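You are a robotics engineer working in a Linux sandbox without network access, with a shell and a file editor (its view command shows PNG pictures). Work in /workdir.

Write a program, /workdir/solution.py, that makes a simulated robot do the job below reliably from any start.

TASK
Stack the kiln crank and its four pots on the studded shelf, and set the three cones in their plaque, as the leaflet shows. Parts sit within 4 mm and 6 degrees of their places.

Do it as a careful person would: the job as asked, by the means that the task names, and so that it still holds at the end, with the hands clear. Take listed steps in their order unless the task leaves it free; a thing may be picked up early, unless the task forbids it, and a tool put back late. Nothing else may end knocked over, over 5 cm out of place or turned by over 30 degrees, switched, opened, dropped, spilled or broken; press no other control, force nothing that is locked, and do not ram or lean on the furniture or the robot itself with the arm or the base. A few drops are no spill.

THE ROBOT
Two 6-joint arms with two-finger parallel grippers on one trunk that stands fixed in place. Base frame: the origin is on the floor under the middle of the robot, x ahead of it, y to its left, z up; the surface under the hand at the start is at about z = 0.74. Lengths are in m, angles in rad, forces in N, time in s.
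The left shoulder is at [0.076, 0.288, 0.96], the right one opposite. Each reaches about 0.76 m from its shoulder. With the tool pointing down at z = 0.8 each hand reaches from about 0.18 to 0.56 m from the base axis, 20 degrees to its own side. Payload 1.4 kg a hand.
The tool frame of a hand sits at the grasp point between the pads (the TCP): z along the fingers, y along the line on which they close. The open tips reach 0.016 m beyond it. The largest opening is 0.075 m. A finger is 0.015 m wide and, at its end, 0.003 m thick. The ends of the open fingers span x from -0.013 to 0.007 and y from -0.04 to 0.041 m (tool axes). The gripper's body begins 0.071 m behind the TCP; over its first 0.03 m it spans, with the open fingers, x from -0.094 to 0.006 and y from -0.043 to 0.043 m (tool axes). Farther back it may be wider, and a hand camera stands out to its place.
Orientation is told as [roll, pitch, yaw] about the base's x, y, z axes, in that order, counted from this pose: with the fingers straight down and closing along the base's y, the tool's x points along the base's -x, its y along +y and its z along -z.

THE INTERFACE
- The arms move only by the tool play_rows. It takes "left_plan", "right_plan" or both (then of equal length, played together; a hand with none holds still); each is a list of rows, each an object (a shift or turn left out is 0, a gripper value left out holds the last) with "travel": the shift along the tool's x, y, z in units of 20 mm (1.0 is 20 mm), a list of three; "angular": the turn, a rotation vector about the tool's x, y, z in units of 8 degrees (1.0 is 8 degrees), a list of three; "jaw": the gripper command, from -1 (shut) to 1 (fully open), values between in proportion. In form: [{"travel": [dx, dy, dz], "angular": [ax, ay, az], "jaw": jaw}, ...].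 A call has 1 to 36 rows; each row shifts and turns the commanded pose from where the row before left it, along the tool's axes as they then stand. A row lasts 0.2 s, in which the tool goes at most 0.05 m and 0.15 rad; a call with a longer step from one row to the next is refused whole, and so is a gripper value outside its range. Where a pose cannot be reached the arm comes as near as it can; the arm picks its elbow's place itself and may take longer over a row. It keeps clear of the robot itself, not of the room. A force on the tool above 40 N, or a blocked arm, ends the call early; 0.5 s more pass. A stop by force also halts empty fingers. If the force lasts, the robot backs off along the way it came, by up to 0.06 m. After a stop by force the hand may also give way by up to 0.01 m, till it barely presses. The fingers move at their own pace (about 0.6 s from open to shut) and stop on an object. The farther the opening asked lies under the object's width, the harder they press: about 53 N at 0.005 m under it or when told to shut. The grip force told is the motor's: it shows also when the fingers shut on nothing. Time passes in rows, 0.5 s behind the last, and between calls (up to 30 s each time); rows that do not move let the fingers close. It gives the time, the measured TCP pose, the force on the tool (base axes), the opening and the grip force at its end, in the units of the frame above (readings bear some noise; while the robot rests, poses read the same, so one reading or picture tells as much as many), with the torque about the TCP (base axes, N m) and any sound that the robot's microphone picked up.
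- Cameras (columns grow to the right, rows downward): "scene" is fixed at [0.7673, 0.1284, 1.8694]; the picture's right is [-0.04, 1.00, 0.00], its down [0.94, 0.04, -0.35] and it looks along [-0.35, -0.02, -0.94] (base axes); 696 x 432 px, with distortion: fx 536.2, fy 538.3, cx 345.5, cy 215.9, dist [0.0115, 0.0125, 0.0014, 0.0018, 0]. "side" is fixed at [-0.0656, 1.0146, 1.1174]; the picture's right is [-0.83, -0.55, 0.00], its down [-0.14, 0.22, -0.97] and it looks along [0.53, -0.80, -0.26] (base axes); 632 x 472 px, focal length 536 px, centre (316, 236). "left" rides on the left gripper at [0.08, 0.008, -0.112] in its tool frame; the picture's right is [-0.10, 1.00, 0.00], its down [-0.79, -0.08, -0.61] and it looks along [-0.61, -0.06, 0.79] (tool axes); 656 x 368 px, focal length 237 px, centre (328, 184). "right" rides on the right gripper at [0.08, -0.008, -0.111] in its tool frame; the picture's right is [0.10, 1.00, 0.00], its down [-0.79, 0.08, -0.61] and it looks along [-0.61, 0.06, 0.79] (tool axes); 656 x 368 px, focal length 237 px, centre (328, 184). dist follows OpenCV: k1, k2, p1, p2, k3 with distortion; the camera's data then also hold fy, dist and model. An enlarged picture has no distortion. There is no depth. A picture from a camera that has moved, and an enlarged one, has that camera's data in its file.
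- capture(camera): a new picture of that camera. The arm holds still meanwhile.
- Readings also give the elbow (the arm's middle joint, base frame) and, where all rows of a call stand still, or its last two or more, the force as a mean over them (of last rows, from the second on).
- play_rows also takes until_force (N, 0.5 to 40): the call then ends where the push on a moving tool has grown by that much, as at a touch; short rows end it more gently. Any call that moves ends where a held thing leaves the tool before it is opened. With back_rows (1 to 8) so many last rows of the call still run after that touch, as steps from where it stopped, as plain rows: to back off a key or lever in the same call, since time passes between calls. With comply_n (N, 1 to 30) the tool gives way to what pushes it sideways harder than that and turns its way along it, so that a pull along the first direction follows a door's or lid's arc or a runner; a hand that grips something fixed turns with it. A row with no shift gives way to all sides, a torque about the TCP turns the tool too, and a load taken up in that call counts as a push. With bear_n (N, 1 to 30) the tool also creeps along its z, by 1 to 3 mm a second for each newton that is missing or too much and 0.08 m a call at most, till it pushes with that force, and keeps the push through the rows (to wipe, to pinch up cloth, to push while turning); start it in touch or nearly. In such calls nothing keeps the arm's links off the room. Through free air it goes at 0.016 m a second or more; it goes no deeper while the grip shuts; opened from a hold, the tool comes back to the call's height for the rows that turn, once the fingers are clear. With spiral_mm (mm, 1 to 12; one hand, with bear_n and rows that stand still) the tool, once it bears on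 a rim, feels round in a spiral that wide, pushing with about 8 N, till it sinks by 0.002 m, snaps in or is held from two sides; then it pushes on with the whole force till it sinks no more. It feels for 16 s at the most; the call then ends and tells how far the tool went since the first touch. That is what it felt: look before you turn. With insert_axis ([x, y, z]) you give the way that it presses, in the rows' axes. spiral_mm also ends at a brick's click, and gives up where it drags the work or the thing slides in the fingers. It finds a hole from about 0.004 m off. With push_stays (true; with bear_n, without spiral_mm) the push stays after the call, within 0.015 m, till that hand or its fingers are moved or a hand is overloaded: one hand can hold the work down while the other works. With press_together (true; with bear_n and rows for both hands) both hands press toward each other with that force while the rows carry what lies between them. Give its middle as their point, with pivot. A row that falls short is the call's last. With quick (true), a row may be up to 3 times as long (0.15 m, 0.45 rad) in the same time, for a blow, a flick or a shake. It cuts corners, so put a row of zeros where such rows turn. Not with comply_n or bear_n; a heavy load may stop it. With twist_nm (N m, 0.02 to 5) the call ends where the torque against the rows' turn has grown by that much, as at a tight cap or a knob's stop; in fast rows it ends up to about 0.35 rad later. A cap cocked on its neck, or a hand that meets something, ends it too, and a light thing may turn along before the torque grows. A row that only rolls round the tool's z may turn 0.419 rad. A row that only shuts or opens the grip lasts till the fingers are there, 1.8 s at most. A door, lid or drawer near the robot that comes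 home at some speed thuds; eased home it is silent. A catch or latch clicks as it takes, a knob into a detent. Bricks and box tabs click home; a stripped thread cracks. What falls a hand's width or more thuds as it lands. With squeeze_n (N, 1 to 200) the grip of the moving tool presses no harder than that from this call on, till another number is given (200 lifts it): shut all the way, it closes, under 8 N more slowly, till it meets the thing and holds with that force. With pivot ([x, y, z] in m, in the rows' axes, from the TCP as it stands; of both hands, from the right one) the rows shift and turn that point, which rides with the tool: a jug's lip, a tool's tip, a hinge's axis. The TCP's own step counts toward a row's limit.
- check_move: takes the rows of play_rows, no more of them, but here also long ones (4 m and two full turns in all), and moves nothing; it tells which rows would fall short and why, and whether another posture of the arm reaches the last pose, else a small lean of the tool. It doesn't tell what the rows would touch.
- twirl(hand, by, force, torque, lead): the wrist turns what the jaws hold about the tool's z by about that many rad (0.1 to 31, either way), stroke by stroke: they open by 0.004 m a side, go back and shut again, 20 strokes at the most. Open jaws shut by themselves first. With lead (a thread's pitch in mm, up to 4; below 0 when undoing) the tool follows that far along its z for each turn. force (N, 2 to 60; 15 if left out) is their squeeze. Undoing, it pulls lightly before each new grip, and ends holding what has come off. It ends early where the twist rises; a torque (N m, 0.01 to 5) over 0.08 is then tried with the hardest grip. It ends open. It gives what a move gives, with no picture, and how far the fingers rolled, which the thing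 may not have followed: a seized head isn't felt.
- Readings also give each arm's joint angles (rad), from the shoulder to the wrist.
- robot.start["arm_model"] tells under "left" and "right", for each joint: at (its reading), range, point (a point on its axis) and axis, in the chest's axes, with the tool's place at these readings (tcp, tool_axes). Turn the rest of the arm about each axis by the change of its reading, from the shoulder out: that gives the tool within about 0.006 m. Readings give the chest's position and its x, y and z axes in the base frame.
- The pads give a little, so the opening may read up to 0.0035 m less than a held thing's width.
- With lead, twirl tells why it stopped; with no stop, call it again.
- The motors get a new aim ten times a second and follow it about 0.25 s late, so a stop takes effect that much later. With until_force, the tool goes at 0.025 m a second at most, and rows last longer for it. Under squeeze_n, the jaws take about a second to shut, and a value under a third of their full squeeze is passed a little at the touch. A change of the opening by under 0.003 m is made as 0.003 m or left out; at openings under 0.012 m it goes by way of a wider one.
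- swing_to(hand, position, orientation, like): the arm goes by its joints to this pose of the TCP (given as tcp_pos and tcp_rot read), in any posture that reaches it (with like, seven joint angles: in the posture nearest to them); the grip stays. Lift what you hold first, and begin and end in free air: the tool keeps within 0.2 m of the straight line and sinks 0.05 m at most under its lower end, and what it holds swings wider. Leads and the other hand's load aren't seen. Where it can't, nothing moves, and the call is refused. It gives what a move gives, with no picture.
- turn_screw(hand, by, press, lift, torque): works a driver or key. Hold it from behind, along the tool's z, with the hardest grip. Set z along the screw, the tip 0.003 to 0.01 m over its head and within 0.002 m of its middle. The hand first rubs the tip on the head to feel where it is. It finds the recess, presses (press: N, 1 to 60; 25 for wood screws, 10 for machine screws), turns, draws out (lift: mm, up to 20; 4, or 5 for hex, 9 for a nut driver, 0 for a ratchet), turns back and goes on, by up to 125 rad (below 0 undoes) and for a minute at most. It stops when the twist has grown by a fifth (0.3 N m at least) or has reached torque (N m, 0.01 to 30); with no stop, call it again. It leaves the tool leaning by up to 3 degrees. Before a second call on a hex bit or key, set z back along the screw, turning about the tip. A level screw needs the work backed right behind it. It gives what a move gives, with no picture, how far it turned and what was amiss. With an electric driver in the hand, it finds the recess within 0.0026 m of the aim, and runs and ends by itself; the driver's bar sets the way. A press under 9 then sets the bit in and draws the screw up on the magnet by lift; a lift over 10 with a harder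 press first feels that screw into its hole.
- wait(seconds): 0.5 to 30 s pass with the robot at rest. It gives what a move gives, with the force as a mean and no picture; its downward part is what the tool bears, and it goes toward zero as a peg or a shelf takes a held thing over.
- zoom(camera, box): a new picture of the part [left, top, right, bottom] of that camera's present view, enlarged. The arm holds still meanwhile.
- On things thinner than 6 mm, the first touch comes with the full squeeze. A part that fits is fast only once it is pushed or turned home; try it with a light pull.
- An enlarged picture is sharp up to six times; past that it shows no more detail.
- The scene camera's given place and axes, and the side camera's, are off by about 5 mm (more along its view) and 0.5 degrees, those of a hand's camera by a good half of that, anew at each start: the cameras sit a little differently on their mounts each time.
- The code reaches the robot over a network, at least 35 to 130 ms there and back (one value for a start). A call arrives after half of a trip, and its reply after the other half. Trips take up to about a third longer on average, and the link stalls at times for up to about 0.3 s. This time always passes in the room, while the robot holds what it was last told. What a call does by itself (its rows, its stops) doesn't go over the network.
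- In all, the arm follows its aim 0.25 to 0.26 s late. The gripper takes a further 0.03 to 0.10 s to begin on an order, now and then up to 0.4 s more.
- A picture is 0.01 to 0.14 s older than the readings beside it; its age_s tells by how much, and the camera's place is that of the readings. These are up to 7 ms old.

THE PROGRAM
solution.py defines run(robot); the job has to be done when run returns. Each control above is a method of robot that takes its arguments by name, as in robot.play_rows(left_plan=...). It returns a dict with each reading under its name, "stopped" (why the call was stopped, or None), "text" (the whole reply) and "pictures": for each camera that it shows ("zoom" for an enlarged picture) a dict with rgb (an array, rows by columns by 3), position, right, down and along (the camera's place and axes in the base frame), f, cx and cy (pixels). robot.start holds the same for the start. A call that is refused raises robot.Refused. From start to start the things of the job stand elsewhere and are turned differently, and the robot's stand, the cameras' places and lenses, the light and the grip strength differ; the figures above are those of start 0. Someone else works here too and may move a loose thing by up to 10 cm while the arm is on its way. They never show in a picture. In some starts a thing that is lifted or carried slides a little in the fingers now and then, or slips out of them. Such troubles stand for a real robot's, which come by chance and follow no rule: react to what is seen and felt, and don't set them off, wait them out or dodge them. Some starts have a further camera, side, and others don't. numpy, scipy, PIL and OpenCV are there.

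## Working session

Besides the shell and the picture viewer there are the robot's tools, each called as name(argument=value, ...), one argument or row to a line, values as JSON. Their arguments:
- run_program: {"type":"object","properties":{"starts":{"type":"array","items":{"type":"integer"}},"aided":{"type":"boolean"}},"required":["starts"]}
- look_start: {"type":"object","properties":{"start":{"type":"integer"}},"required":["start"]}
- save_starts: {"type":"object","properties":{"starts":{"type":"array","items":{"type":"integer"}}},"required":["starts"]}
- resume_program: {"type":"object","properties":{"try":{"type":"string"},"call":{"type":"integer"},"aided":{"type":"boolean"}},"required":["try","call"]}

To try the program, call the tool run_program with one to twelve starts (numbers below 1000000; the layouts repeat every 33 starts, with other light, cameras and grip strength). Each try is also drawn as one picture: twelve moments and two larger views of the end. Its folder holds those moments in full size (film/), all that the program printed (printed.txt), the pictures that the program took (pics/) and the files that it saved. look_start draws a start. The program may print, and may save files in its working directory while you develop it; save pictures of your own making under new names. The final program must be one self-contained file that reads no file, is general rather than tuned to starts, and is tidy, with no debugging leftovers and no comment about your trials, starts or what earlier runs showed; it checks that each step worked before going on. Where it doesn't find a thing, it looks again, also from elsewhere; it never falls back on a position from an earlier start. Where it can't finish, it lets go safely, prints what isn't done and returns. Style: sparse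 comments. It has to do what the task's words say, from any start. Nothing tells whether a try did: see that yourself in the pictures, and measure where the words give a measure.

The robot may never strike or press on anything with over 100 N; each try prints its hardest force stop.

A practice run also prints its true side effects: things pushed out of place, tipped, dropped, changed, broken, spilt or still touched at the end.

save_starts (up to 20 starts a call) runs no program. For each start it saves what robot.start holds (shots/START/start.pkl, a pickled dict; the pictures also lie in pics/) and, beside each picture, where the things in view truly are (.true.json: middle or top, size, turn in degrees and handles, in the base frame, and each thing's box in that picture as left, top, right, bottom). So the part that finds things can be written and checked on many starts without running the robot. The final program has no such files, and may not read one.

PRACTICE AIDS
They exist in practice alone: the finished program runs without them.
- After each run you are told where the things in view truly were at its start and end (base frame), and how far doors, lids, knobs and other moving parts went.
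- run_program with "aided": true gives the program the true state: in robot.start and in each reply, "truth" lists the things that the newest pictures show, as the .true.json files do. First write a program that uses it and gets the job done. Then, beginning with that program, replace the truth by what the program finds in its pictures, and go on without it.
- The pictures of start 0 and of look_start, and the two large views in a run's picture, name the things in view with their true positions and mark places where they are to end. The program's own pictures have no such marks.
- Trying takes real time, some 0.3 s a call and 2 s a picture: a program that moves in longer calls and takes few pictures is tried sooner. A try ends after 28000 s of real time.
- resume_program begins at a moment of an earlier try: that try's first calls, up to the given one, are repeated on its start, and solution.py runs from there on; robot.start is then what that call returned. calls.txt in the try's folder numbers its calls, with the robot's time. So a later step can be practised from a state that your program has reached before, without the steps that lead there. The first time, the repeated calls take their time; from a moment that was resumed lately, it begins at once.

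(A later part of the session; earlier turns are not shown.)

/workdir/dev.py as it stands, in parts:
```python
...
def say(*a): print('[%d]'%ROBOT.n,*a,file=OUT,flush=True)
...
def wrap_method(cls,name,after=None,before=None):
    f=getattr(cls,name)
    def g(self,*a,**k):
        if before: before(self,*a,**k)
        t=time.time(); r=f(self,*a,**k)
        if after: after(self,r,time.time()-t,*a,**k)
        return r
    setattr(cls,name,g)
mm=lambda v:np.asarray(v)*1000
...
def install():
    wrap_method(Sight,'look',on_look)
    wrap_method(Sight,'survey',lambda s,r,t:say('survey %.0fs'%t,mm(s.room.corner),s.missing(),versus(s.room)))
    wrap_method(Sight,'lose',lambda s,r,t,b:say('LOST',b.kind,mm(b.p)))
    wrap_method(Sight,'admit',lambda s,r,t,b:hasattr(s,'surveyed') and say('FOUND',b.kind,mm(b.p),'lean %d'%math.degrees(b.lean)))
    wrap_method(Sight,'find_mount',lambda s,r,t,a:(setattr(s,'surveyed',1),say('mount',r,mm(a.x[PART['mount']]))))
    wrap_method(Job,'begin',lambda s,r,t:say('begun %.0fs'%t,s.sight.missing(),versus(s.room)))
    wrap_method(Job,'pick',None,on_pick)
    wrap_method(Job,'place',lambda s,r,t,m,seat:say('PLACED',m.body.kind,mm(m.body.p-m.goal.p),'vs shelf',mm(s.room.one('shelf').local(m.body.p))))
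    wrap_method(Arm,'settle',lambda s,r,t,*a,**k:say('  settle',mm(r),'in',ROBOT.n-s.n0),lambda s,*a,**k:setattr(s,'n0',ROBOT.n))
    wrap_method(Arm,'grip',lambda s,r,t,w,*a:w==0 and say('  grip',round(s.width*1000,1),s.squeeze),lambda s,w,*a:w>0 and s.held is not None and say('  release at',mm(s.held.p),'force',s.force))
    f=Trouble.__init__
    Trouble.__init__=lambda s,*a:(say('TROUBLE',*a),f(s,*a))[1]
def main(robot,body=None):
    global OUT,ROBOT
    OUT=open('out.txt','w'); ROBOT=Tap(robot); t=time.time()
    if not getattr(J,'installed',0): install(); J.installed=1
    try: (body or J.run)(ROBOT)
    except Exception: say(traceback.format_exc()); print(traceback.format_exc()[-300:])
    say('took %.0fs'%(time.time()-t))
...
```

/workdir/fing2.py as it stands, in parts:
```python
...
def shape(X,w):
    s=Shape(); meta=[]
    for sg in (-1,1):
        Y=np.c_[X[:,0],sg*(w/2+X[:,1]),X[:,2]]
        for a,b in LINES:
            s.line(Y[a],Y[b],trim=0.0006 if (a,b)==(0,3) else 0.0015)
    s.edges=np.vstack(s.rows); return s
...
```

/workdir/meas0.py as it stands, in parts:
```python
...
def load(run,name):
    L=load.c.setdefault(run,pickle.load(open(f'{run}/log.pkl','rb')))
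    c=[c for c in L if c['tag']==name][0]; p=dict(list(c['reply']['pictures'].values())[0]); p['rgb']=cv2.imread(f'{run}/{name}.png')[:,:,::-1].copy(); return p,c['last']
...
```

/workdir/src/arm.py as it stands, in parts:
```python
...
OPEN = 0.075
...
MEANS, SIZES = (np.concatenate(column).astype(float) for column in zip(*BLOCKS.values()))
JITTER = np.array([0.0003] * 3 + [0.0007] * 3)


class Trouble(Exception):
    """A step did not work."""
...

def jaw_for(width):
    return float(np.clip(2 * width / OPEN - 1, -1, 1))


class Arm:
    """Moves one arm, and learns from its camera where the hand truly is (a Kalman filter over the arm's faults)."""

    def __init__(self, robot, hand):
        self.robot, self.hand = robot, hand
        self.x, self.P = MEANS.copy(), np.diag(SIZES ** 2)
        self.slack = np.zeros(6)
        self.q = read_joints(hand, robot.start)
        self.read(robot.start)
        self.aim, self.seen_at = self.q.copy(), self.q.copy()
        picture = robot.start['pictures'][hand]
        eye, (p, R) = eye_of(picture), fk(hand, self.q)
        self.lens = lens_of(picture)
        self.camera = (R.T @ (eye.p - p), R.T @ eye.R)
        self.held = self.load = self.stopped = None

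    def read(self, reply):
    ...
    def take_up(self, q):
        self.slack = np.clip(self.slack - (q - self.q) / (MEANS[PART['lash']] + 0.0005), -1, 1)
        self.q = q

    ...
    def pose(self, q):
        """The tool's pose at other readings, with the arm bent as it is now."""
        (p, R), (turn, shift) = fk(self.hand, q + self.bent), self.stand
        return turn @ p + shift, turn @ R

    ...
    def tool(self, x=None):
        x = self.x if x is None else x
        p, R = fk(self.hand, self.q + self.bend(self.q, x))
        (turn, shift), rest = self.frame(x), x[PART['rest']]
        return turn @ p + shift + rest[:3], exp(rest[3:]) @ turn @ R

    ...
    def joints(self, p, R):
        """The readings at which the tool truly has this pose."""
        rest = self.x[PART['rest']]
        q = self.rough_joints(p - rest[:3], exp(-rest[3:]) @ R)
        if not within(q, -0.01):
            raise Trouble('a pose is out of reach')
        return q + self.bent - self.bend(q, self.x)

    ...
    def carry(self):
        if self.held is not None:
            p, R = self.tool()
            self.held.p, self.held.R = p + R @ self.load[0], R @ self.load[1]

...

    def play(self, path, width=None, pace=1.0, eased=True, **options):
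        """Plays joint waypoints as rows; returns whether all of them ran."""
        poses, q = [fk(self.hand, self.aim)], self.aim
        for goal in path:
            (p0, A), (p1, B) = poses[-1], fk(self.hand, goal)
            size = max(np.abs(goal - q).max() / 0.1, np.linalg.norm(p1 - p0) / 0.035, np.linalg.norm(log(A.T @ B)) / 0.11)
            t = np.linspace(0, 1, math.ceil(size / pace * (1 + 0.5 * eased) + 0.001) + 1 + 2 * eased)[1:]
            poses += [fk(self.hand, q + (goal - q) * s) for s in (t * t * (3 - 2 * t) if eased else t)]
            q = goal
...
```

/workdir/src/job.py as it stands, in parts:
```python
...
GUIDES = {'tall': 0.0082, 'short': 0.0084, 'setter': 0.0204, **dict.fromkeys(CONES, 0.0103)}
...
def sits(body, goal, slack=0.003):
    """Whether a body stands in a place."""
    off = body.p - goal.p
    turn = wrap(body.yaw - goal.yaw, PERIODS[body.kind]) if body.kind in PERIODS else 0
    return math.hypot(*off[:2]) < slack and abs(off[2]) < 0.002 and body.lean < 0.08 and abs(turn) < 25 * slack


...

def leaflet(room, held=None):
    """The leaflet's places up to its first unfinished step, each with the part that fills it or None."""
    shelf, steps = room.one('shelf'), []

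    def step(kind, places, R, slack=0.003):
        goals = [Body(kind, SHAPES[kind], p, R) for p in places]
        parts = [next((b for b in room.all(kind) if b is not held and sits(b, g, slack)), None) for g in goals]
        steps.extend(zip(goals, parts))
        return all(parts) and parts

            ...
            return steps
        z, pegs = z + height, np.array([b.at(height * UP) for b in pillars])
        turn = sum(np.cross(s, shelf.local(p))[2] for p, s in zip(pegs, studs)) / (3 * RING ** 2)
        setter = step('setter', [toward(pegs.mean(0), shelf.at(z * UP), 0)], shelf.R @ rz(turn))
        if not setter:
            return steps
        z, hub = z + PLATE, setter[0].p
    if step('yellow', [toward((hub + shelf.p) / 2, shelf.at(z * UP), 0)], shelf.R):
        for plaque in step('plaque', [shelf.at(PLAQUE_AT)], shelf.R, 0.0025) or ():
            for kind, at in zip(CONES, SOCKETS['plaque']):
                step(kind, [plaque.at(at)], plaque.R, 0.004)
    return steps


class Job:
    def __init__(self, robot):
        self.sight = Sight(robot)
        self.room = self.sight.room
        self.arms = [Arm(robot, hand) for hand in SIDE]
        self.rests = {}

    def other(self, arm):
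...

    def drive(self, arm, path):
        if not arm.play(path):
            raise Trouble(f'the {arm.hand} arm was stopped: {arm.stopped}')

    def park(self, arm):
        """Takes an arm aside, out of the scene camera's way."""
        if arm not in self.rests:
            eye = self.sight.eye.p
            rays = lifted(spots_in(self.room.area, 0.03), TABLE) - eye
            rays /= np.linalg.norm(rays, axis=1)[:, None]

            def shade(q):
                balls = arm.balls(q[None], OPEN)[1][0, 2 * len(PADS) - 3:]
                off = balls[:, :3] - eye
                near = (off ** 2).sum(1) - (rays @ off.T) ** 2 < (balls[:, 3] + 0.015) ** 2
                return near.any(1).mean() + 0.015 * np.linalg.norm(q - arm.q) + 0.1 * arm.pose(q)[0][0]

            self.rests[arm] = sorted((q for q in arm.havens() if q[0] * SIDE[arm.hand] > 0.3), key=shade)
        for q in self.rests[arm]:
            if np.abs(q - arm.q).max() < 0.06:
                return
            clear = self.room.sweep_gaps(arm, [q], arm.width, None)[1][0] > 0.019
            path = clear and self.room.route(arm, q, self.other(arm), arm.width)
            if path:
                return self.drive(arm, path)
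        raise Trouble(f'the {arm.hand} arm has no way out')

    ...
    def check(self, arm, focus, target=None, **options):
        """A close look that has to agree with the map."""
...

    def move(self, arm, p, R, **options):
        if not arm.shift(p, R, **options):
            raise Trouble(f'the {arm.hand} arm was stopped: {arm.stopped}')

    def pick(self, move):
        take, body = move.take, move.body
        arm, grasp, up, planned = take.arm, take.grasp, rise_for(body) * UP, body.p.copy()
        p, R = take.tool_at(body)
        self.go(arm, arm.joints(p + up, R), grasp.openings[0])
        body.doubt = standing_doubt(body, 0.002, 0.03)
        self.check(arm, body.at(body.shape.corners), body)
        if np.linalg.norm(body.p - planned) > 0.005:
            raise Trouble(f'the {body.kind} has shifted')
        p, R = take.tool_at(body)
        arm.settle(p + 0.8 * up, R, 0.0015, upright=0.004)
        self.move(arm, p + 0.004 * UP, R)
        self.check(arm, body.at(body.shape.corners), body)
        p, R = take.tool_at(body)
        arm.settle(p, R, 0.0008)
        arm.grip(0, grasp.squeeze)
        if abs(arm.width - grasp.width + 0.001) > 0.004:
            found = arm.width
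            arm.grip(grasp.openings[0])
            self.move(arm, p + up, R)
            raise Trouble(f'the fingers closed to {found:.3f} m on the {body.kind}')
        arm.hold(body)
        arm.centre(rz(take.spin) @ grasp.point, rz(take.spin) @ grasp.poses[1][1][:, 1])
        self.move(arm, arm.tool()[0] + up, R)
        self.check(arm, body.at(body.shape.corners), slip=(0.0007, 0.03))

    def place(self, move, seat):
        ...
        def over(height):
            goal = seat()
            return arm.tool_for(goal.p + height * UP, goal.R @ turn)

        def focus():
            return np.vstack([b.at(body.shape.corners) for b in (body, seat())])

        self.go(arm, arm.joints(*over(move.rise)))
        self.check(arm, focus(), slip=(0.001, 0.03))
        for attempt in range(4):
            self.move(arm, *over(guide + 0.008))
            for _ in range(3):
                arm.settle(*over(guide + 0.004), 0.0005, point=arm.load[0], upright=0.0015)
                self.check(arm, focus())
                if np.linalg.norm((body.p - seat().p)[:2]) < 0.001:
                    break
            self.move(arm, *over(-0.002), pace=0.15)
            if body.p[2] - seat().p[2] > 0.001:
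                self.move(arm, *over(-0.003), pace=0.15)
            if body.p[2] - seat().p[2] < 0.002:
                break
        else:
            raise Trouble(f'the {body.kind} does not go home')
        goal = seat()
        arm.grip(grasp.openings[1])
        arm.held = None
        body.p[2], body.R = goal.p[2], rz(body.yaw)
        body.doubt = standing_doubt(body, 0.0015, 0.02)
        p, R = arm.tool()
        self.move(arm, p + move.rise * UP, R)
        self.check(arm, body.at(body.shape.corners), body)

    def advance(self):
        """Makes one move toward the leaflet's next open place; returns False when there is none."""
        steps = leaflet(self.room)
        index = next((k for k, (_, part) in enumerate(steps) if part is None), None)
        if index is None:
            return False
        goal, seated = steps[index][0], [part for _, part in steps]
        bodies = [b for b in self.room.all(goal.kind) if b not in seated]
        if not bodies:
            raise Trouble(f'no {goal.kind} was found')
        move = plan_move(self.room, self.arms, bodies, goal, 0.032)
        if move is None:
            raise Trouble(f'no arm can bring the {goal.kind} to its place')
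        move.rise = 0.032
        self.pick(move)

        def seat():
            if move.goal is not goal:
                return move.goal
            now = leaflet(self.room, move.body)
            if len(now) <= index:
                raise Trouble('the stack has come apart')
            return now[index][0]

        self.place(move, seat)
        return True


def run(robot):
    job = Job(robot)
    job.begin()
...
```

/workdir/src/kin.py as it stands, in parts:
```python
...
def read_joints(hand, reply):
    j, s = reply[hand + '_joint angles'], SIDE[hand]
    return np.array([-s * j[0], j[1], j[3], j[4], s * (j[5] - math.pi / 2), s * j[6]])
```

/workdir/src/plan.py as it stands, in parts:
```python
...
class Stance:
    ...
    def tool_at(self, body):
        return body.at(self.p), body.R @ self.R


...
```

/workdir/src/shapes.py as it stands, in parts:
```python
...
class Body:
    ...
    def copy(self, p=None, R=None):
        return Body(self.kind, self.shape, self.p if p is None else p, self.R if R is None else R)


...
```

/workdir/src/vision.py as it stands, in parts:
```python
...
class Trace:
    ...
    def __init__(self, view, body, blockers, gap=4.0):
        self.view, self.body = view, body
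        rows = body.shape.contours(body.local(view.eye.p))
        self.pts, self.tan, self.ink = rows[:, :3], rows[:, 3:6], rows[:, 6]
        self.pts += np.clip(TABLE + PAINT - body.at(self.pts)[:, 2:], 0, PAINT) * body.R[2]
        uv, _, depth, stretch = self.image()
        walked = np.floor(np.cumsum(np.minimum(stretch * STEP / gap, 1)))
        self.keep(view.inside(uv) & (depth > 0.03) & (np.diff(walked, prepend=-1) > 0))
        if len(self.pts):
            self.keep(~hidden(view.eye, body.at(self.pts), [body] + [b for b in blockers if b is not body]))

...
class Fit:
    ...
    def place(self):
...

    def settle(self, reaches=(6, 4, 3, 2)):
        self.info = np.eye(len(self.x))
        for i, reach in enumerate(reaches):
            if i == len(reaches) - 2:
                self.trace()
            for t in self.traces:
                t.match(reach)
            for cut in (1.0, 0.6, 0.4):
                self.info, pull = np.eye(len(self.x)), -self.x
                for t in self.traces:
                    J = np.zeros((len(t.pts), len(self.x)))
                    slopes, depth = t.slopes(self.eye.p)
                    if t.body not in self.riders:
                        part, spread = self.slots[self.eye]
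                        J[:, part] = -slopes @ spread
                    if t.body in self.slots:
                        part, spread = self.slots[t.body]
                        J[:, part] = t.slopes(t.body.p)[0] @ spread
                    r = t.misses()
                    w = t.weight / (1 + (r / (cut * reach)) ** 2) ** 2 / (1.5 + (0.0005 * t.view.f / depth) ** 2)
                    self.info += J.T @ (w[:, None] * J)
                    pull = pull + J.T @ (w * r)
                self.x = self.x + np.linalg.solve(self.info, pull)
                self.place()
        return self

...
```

View /workdir/tmp/v33.png

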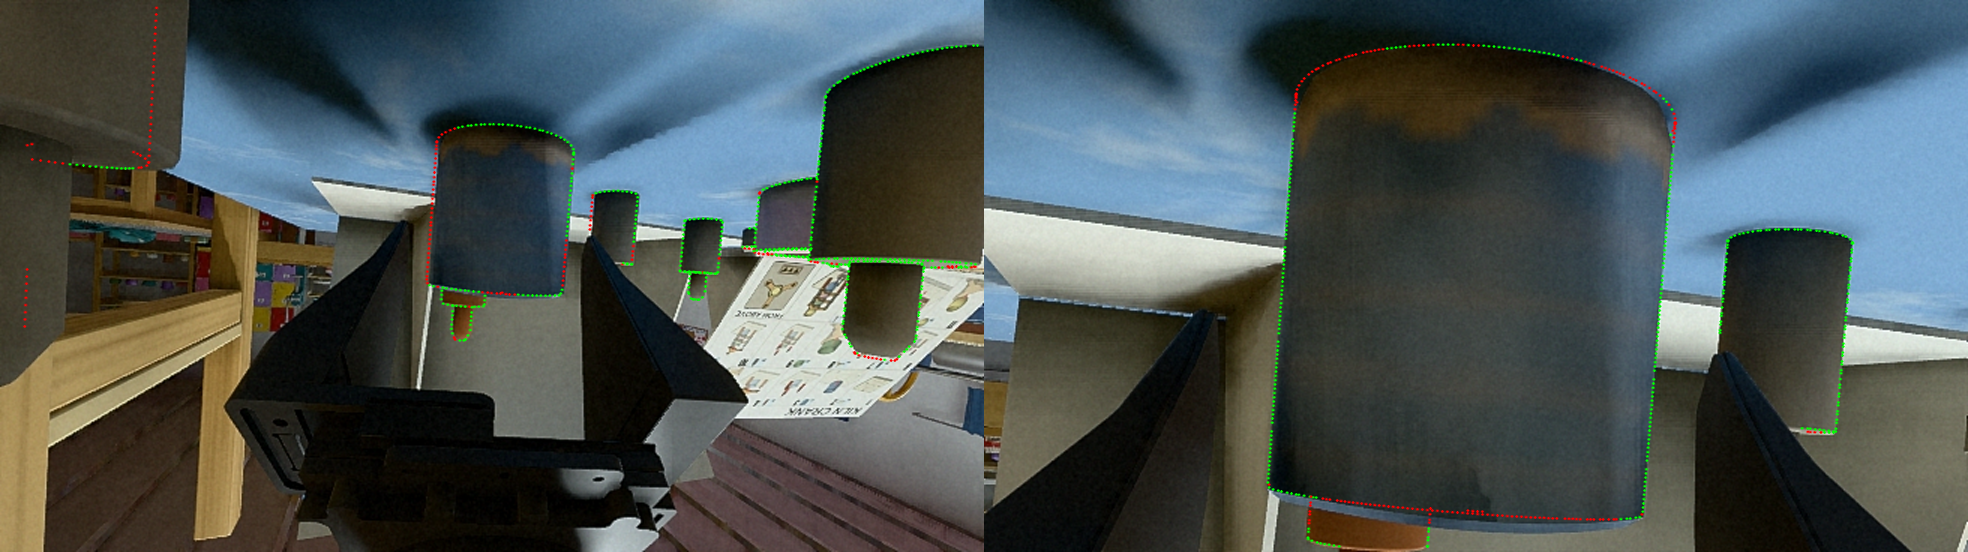

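```bash
cd /workdir; python - <<'E'
p='src/vision.py'; s=open(p).read()
s=s.replace("(depth > 0.03)","(depth > 0.06)")
open(p,'w').write(s)

p='src/arm.py'; s=open(p).read()
s=s.replace("JITTER = np.array([0.0003] * 3 + [0.0007] * 3)\n","JITTER = np.array([0.0003] * 3 + [0.0007] * 3)\nSTICTION = np.array([0.0021, 0.0058, 0.004, 0.004, 0.0022, 0.001])  # how far each joint trails its aim\n")
s=s.replace("        self.slack = np.zeros(6)\n","        self.slack, self.droop = np.zeros(6), np.zeros(6)\n")
old=s[s.index('    def play(self'):s.index('    def settle(self')]
new='''    def play(self, aims, **options):
        """Sends joint aims as rows; without any, one row that stands still."""
        poses, rows = [fk(self.hand, q) for q in [self.aim] + aims], []
        for (p0, A), (p1, B) in zip(poses, poses[1:]):
            turn = log(A.T @ B)
            n = math.ceil(max(np.linalg.norm(p1 - p0) / 0.048, np.linalg.norm(turn) / 0.145, 0.5))
            rows += [{'travel': ((p1 - p0) @ A @ exp(k * turn / n) / n / 0.02).tolist(),
                      'angular': (np.degrees(turn / n) / 8).tolist()} for k in range(n)]
        rows = rows or [{'jaw': options.pop('jaw')}]
        for first in range(0, len(rows), 36):
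            reply = self.robot.play_rows(**{self.hand + '_plan': rows[first:first + 36]}, **options)
            self.stopped = reply['stopped'] or next((key for key in reply if 'out of reach' in key), None)
            if self.stopped:
                break
        for q in () if self.stopped else aims[:-1]:
            self.take_up(q - aims[-1] + read_joints(self.hand, reply))
        self.read(reply)
        self.aim = self.q.copy() if self.stopped else aims[-1] if aims else self.aim
        self.carry()

    def follow(self, path, pace=1.0, eased=True, gain=0.7, **options):
        """Moves the joints through waypoints, aiming ahead by their friction and droop."""
        aims, q = [], self.q
        for goal in path:
            lead = self.droop + STICTION * np.clip((goal - q) / 0.002, -1, 1)
            (p0, A), (p1, B) = fk(self.hand, q), fk(self.hand, goal)
            size = max(np.abs(goal - q).max() / 0.1, np.linalg.norm(p1 - p0) / 0.035, np.linalg.norm(log(A.T @ B)) / 0.11)
            t = np.linspace(0, 1, math.ceil(size / pace * (1 + 0.5 * eased) + 0.001) + 1 + 2 * eased)[bool(aims):]
            aims += [np.clip(q + (goal - q) * s + lead, LOW, HIGH) for s in (t * t * (3 - 2 * t) if eased else t)]
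            q = goal
        self.play(aims, **options)
        if self.stopped:
            raise Trouble(f'the {self.hand} arm was stopped: {self.stopped}')
        self.droop = np.clip(self.droop + gain * (q - self.q), -0.06, 0.06)

    def grip(self, width, squeeze=200):
        self.play([], jaw=float(np.clip(2 * width / OPEN - 1, -1, 1)), squeeze_n=squeeze)

    def shift(self, p, R, pace=0.4, gain=0.5, **options):
        """A straight move to a true pose."""
        p0, A = self.tool()
        n = max(1, math.ceil(max(np.linalg.norm(p - p0) / 0.012, np.linalg.norm(log(R @ A.T)) / 0.04)))
        path = [self.joints(p0 + (p - p0) * k / n, exp(log(R @ A.T) * k / n) @ A) for k in range(1, n + 1)]
        self.follow(path, pace, False, gain, **options)

'''
s=s.replace(old,new)
old=s[s.index('    def settle(self'):]
new='''    def settle(self, p, R, slack=0.001, upright=0.0015, point=(0, 0, 0), tries=6):
        """Nudges the arm till a point of the tool stands where that pose puts it; returns the miss."""
        for left in range(tries, -1, -1):
            at, axes = self.tool()
            miss = p + R @ point - at - axes @ point
            if left == 0 or (math.hypot(*miss[:2]) < slack and abs(miss[2]) < upright
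                             and np.linalg.norm(log(R @ axes.T)) < 0.012):
                return miss
            self.shift(p, R)
'''
s=s.replace(old,new)
s=s[:s.index('def jaw_for')]+s[s.index('class Arm:'):]
open(p,'w').write(s)

p='src/job.py'; s=open(p).read()
s=s.replace('''    def drive(self, arm, path):
        if not arm.play(path):
            raise Trouble(f'the {arm.hand} arm was stopped: {arm.stopped}')

''','').replace("self.drive(arm, path)","arm.follow(path)")
s=s.replace('''    def move(self, arm, p, R, **options):
        if not arm.shift(p, R, **options):
            raise Trouble(f'the {arm.hand} arm was stopped: {arm.stopped}')

''','').replace("self.move(arm, ","arm.shift(")
s=s.replace("def leaflet(room, held=None):","def leaflet(room, skip):").replace("if b is not held and sits(b, g, slack)","if b not in skip and sits(b, g, slack)").replace("def step(kind, places, R, slack=0.003):","def step(kind, places, R, slack=0.0035):").replace("shelf.R, 0.0025) or","shelf.R) or")
s=s.replace("leaflet(self.room)","leaflet(self.room, self.redo)").replace("leaflet(self.room, move.body)","leaflet(self.room, [move.body])").replace("        self.rests = {}\n","        self.rests, self.redo, self.placed = {}, [], []\n")
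old=s[s.index("        p, R = take.tool_at(body)\n        arm.settle(p + 0.8"):s.index("        arm.grip(0, grasp.squeeze)")]
new='''        p, R = take.tool_at(body)
        arm.shift(p + 0.7 * up, R)
        arm.settle(p + 0.7 * up, R, 0.002, 0.005)
        arm.shift(p + 0.005 * UP, R)
        self.check(arm, body.at(body.shape.corners), body)
        p, R = take.tool_at(body)
        arm.settle(p, R, 0.0012, 0.0012)
'''
s=s.replace(old,new)
s=s.replace("        arm.shift(arm.tool()[0] + up, R)\n","        self.empty_droop = arm.droop\n        arm.shift(arm.tool()[0] + up, R, gain=1)\n")
old=s[s.index("        for attempt in range(4):"):s.index("        goal = seat()\n        arm.grip(grasp.openings[1])")]
new='''        for attempt in range(4):
            arm.shift(*over(guide + 0.009))
            self.check(arm, focus())
            arm.settle(*over(guide + 0.003), 0.001, 0.0015, arm.load[0])
            loaded = arm.droop
            arm.shift(*over(0.0), pace=0.15, gain=0)
            arm.droop = self.empty_droop
            arm.shift(*over(-0.002), pace=0.15, gain=0)
            off = body.p - seat().p
            if off[2] < 0.002 and (guide or math.hypot(*off[:2]) < 0.0015 + 0.0004 * attempt):
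                break
            arm.droop = loaded
        else:
            raise Trouble(f'the {body.kind} does not go home')
'''
s=s.replace(old,new)
s=s.replace("""        self.place(move, seat)
        return True
""","""        self.place(move, seat)
        self.placed.append(move.body)
        again = self.placed.count(move.body) < 4 and not goal.kind in GUIDES and not sits(move.body, seat(), 0.0024)
        self.redo = [move.body] if again else []
        return True
""")
open(p,'w').write(s)
s=open('dev.py').read()
s=s.replace("    f=Trouble.__init__","    wrap_method(Arm,'shift',lambda s,r,t,p,R,**k:say('    shift miss',mm(p-s.tool()[0]),mm(log(R@s.tool()[1].T)),'droop',mm(s.droop),'F',s.force))\n    f=Trouble.__init__")
open('dev.py','w').write(s)
E
cat > solution.py <<'E'
import sys; sys.path.insert(0,'/workdir')
import dev
def run(robot): dev.main(robot)
E
```

```text
(no output)
```

run_program(
  starts=[0],
  aided=true,
)

```text
start 0: the program ran to its end; ended at 590 s after 410 calls; force stops 0; side effects: crank pillar is still touched; picture: runs/011_start0/film.png
truly, at the start (base frame, m): studded kiln shelf middle [0.537, 0.138, 0.752], turned -92.0 degrees; blue sake cup middle [0.566, -0.202, 0.768], turned -83.0 degrees; tall crank pillar middle [0.627, -0.199, 0.785], turned 36.0 degrees; tall crank pillar middle [0.376, -0.079, 0.785], turned 167.0 degrees; tall crank pillar middle [0.359, -0.138, 0.785], turned -26.0 degrees; three-armed setter middle [0.394, 0.339, 0.746], turned -93.0 degrees; pink ramekin middle [0.534, -0.054, 0.755], turned -32.0 degrees; short crank pillar middle [0.306, 0.093, 0.77], turned 108.0 degrees; short crank pillar middle [0.636, -0.016, 0.77], turned 157.0 degrees; short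 crank pillar middle [0.468, -0.28, 0.77], turned -80.0 degrees; three-armed setter middle [0.564, 0.336, 0.746], turned -90.0 degrees; green ramekin middle [0.358, -0.235, 0.755], turned -145.0 degrees; short crank pillar middle [0.476, -0.144, 0.77], turned -18.0 degrees; short crank pillar middle [0.386, 0.114, 0.77], turned -47.0 degrees; short crank pillar middle [0.605, -0.118, 0.77], turned -39.0 degrees; three-armed setter middle [0.518, 0.539, 0.746], turned 27.0 degrees
truly, at the end (base frame, m): studded kiln shelf middle [0.537, 0.138, 0.752], turned -92.0 degrees; blue sake cup middle [0.56, 0.138, 0.784], turned -56.0 degrees; tall crank pillar middle [0.52, 0.075, 0.801], turned 63.0 degrees; tall crank pillar middle [0.631, 0.134, 0.801], turned -166.0 degrees; tall crank pillar middle [0.526, 0.201, 0.801], turned 17.0 degrees; three-armed setter middle [0.394, 0.339, 0.746], turned -93.0 degrees; pink ramekin middle [0.558, 0.137, 0.853], turned -19.0 degrees; short crank pillar middle [0.52, 0.075, 0.868], turned 135.0 degrees; short crank pillar middle [0.633, 0.134, 0.92], turned 154.0 degrees; short crank pillar middle [0.468, -0.28, 0.77], turned -80.0 degrees; three-armed setter middle [0.577, 0.136, 0.884], turned -92.0 degrees; green ramekin middle [0.558, 0.137, 0.905], turned -118.0 degrees; short crank pillar middle [0.632, 0.134, 0.868], turned 9.0 degrees; short crank pillar middle [0.526, 0.2, 0.868], turned -20.0 degrees; short crank pillar middle [0.603, -0.119, 0.805], turned -40.0 degrees; three-armed setter middle [0.578, 0.135, 0.832], turned -93.0 degrees
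t(body.shape.corners), slip=(0.0007, 0.03))
    ~~~~~~~~~~^^^^^^^^^^^^^^^^^^^^^^^^^^^^^^^^^^^^^^^^^^^^^^^^^^^^^^^
  File "/workdir/src/job.py", line 157, in check
    raise Trouble(f'the {arm.hand} camera does not show what was expected')
arm.Trouble: the left camera does not show what was expected
```

```bash
cd /workdir; grep -v "shift miss" runs/011_start0/out.txt | cut -c1-170 | sed -n '10,400p' | grep -v "settle" | awk 'NR<45 || /PICK|PLACED|TROUBLE|FAILED|SUSPECT|grip|release|REPLY/' | head -120
```

```text
[27] begun 70s {} vs truth 16/16 shift [4.  3.9] turn 0.1 rms 0.4 max 0.7
[27] PICK blue right [ 569.6 -198.3  740. ] -> [563.2 140.6 756. ] tilt 54 pt [ 0.  0. 38.] cost 0.0+0.0
[30]   look r [ 1.3  1.2 -0.9  0.4 -1.   3.7] 0.76/1673  blue [-0.4  0.4  0.   0.   0.   0. ] 0.66/775  2s
[34]   look r [ 0.6 -0.3  0.9  0.3 -0.5 -0.8] 0.82/1085  blue [-0.1  0.1  0.   0.   0.   0. ] 0.76/490  2s
[36]   grip 52.2 26.5
[39]   look r [ 0.5 -0.4 -0.5 -1.5 -0.  -0.1] 0.81/1273  blue [-0.1 -0.1  1.  -0.4  3.6 -0.3] 0.75/368  2s
[42]   look r [ 1.3 -1.9 -1.2 -2.   1.  -0.6] 0.89/1869  blue [ 0.   0.2  0.5 11.  -8.8  0.2] 0.84/284  3s
[45]   look r [ 0.5  0.1 -0.1 -0.2 -0.9  0.3] 0.82/1755  blue [-0.2  0.2  0.   1.6 -0.4  0.2] 0.78/337  2s
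[48]   release at [563.6 141.6 756.9] force [-1.8 -1.6  0.9]
[52]   look r [-0.1  0.   0.3 -0.5 -1.1 -0.8] 0.79/2149  blue [-0.2  0.3  0.   0.   0.   0. ] 0.60/774  2s
[52] PLACED blue [0.2 1.1 0. ] vs shelf [-0.5  0.2 16. ]
[52] PICK tall left [379.8 -74.8 740. ] -> [635. 138. 756.] tilt 41 pt [ 0.  0. 56.] cost 0.1+0.0
[59]   look l [ 0.3  0.1 -0.   0.1 -0.4  0.8] 0.90/2351  tall [-0.3  0.3  0.   0.   0.   0. ] 0.89/487  2s
[63]   look l [ 0.3  0.3 -0.5  0.9  0.3  0.7] 0.86/2307  tall [-0.1  0.1  0.   0.   0.   0. ] 0.88/430  3s
[65]   grip 23.8 26.3
[68]   look l [-0.1 -0.2 -0.2 -0.   0.1  0. ] 0.88/2360  tall [  1.1  -0.8   0.   -9.5 -14.5   0.1] 0.83/384  3s
[71]   look l [-0.2 -0.8 -0.6  0.2  0.1  0.8] 0.90/1538  tall [ 0.1  0.  -0.1  1.7  2.9 -0. ] 0.89/331  2s
[74]   look l [ 0.1 -0.7 -0.  -0.3  0.9  0.4] 0.66/1534  tall [-0.3  0.2  0.   1.7  3.3  0.1] 0.87/302  2s
[79]   release at [635.7 137.6 755.7] force [-0.9  0.1  0.7]
[83]   look l [ 0.6  0.7 -0.1 -0.7  0.1  0.4] 0.90/1465  tall [-1.3  0.   0.   0.   0.   0. ] 0.86/419  2s
[83] PLACED tall [ 0.4 -0.8  0. ] vs shelf [ 0.4 73.1 16. ]
[83] PICK tall left [ 362.  -133.1  740. ] -> [529.1 204.6 756. ] tilt 28 pt [ 0.  0. 56.] cost 0.0+0.0
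[87]   look l [ 0.9  0.3 -0.6  0.4 -0.1  1.3] 0.93/1570  tall [ 0.3 -0.5  0.   0.   0.   0. ] 0.88/480  2s
[92]   look l [-0.2 -0.6  0.  -0.1 -0.6 -0.6] 0.93/1490  tall [0.1 0.  0.  0.  0.  0. ] 0.90/491  2s
[95]   grip 24.1 26.3
[98]   look l [-0.   0.  -0.2  0.3  0.6 -0.4] 0.92/1303  tall [  0.2  -1.1   0.6 -11.5   1.8  -0. ] 0.82/360  2s
[101]   look l [-1.1 -0.3  0.6  0.2  1.  -0.7] 0.90/2039  tall [ 0.2  0.  -0.1  0.3 -0.1  0.2] 0.82/319  3s
[104]   look l [-0.2  0.7 -0.5 -0.5  0.1  1.2] 0.90/1997  tall [0.1 0.1 0.  0.1 0.3 0.2] 0.82/331  3s
[107]   release at [530.  204.8 756.2] force [0.  0.2 4.2]
[111]   look l [ 0.2 -0.1  0.4 -0.4 -0.9 -0.4] 0.90/2138  tall [ 0.4 -0.3  0.   0.   0.   0. ] 0.89/483  3s
[111] PLACED tall [ 1.1 -0.4  0. ] vs shelf [-62.4 -35.6  16. ]
[111] PICK tall right [ 630.3 -195.3  740. ] -> [524.3  79.6 756. ] tilt 41 pt [ 0.  0. 56.] cost 0.0+0.0
[118]   look r [-0.1 -0.8 -0.7 -0.5 -0.7 -1.8] 0.91/1193  tall [0.  0.3 0.  0.  0.  0. ] 0.88/477  2s
[122]   look r [ 0.4  0.6  0.8  0.2 -0.9  0.3] 0.91/1199  tall [-0.1 -0.1  0.   0.   0.   0. ] 0.92/473  2s
[125]   grip 24.1 31.7
[128]   look r [-0.3 -0.2 -0.7 -0.4  0.3  0.6] 0.93/1093  tall [  1.7   0.3  -0.2   1.6 -17.3  -0.1] 0.90/371  2s
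[131]   look r [ 0.3 -1.6 -0.5 -0.4  1.  -1.6] 0.92/2305  tall [ 0.2  0.3 -0.1 -5.2  6.9  0.2] 0.89/313  3s
[134]   look r [-0.3 -0.5 -0.  -0.4  0.6 -0.4] 0.90/2245  tall [-0.1  0.2  0.1 -1.3  0.4  0.3] 0.90/341  3s
[138]   release at [523.9  79.1 755.4] force [-0.8 -1.8  0.1]
[142]   look r [-0.5  0.5  0.  -1.   0.2 -0.3] 0.92/2473  tall [-1.  -0.5  0.   0.   0.   0. ] 0.91/480  2s
[142] PLACED tall [-0.7 -0.3  0. ] vs shelf [ 62.4 -36.6  16. ]
[142] PICK setter left [531.7 527.2 740. ] -> [563.3 140.8 826. ] tilt 20 pt [ 0. 44.  6.] cost 0.1+0.2
[148]   look l [ 0.5 -0.  -0.2 -2.6 -0.1 -0. ] 0.96/890  setter [-0.3 -1.3  0.   0.   0.  -0.4] 0.96/745  2s
[152]   look l [ 0.3 -0.5 -0.  -0.6  0.6 -0.7] 0.97/792  setter [-0.2  0.1  0.   0.   0.   1.5] 0.96/557  2s
[154]   grip 21.6 41.8
[167]   release at [563.7 138.7 825.3] force [-0.4  0.   0.1]
[171] PLACED setter [ 0.7 -1.2  0. ] vs shelf [ 0.8  1.1 86. ]
[171] PICK pink left [538.1 -50.7 740. ] -> [563.5 140.1 838. ] tilt 35 pt [ 0.  0. 17.] cost 0.0+1.4
[181]   grip 52.6 26.6
[193]   release at [564.4 139.8 837.7] force [ 0.3 -0.1  2.8]
[197] PLACED pink [-0.6  0.4  0. ] vs shelf [-0.3  0.4 98. ]
[197] PICK short left [ 479.9 -139.1  740. ] -> [635.4 137.5 838. ] tilt 41 pt [ 0.  0. 26.] cost 0.0+0.1
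[207]   grip 23.8 31.7
[219]   release at [637.3 136.8 838.1] force [-0.5  0.4  2.5]
[223] PLACED short [ 1.3 -0.3  0. ] vs shelf [-0.1 74.4 98. ]
[223] PICK short left [389.7 118.3 740. ] -> [529.9 204.3 838. ] tilt 20 pt [ 0.  0. 26.] cost 0.0+0.0
[233]   grip 23.8 31.1
[246]   release at [531.2 203.7 837.8] force [0.2 0.5 1.6]
[250] PLACED short [ 0.8 -0.9  0. ] vs shelf [-61.7 -34.6  98. ]
[250] PICK short left [309.6  97.3 740. ] -> [523.9  78.8 838. ] tilt 28 pt [ 0.  0. 26.] cost 0.0+0.0
[260]   grip 23.8 31.0
[272]   release at [525.2  78.1 838. ] force [-0.2 -0.1  2.3]
[276] PLACED short [ 0.9 -0.3  0. ] vs shelf [ 63.5 -34.8  98. ]
[276] PICK setter left [550.3 339.4 740. ] -> [563.8 139.7 878. ] tilt 41 pt [ 0. 44.  6.] cost 0.0+0.0
[287]   grip 21.2 41.6
[301]   release at [564.4 139.7 877.4] force [1.4 0.6 1.4]
[305] PLACED setter [-1.2 -0.   0. ] vs shelf [  1.4   0.3 138. ]
[305] PICK green left [ 361.8 -230.7  740. ] -> [562.6 140.4 890. ] tilt 41 pt [ 0.  0. 17.] cost 0.0+1.4
[319]   grip 54.4 31.1
[338]   release at [564.5 140.  890.8] force [-1.2  0.3  0.6]
[342] PLACED green [ 3.  -0.9  0. ] vs shelf [  1.4   3.1 150. ]
[342] PICK green left [565.6 139.5 890. ] -> [563.1 140.1 890. ] tilt 35 pt [ 0.  0. 17.] cost 0.8+1.4
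[352]   grip 53.6 26.7
[364]   release at [563.9 140.  890.1] force [ 0.3 -0.7  2.5]
[368] PLACED green [-0.6  0.3  0. ] vs shelf [  0.5   0.  150. ]
[368] PICK short left [639.5 -12.1 740. ] -> [635.5 137.7 890. ] tilt 54 pt [ 0.  0. 26.] cost 0.4+0.0
[378]   grip 23.8 26.5
[391]   release at [637.  137.5 889.8] force [-0.4 -0.6  1. ]
[395] PLACED short [-0.2  0.1  0. ] vs shelf [ -1.6  72.8 150. ]
[395] PICK short left [ 608. -114.  740.] -> [530.1 203.5 890. ] tilt 54 pt [ 0.  0. 26.] cost 0.6+0.0
[405]   grip 23.8 26.2
[408]   look FAILED left
[410]   look FAILED left
[410] TROUBLE the left camera does not show what was expected
```

View /workdir/runs/011_start0/film.png

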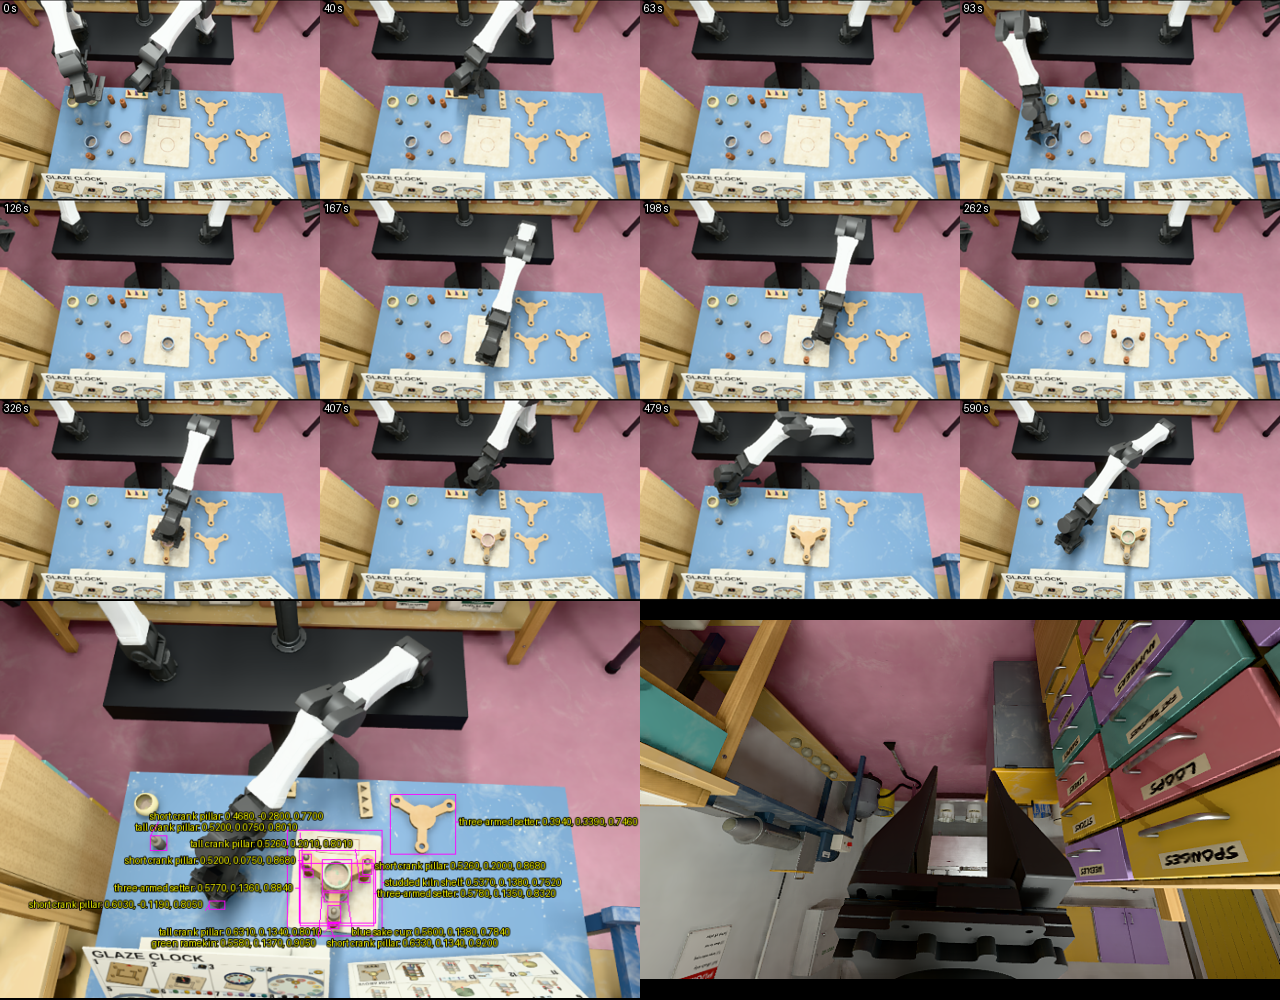

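```bash
cd /workdir && ls && wc -l src/*.py dev.py
```

```text
__pycache__
ba.py
cal1.py
cal2.py
cal3.py
cal4.py
cal5.py
col.py
col2.py
dbg1.py
det1.py
dev.py
devlib.py
exp2.py
exp3.py
exp4.py
fing.py
fing2.py
fit8.py
fit8b.py
furn.py
furn2.py
furn3.py
furn4.py
grip0.py
lag1.py
lag2.py
lag3.py
lay.py
mapdraw.py
maps.py
meas0.py
montage.py
offline1.py
ortho0.py
out.txt
pics
plantest.py
runs
shots
solution.py
src
start0
stitch.py
tmp
truth.py
viz.py
  268 src/arm.py
  141 src/find.py
  267 src/job.py
  117 src/kin.py
  165 src/plan.py
  111 src/room.py
  274 src/shapes.py
  193 src/sight.py
  287 src/vision.py
   96 dev.py
 1919 total
```

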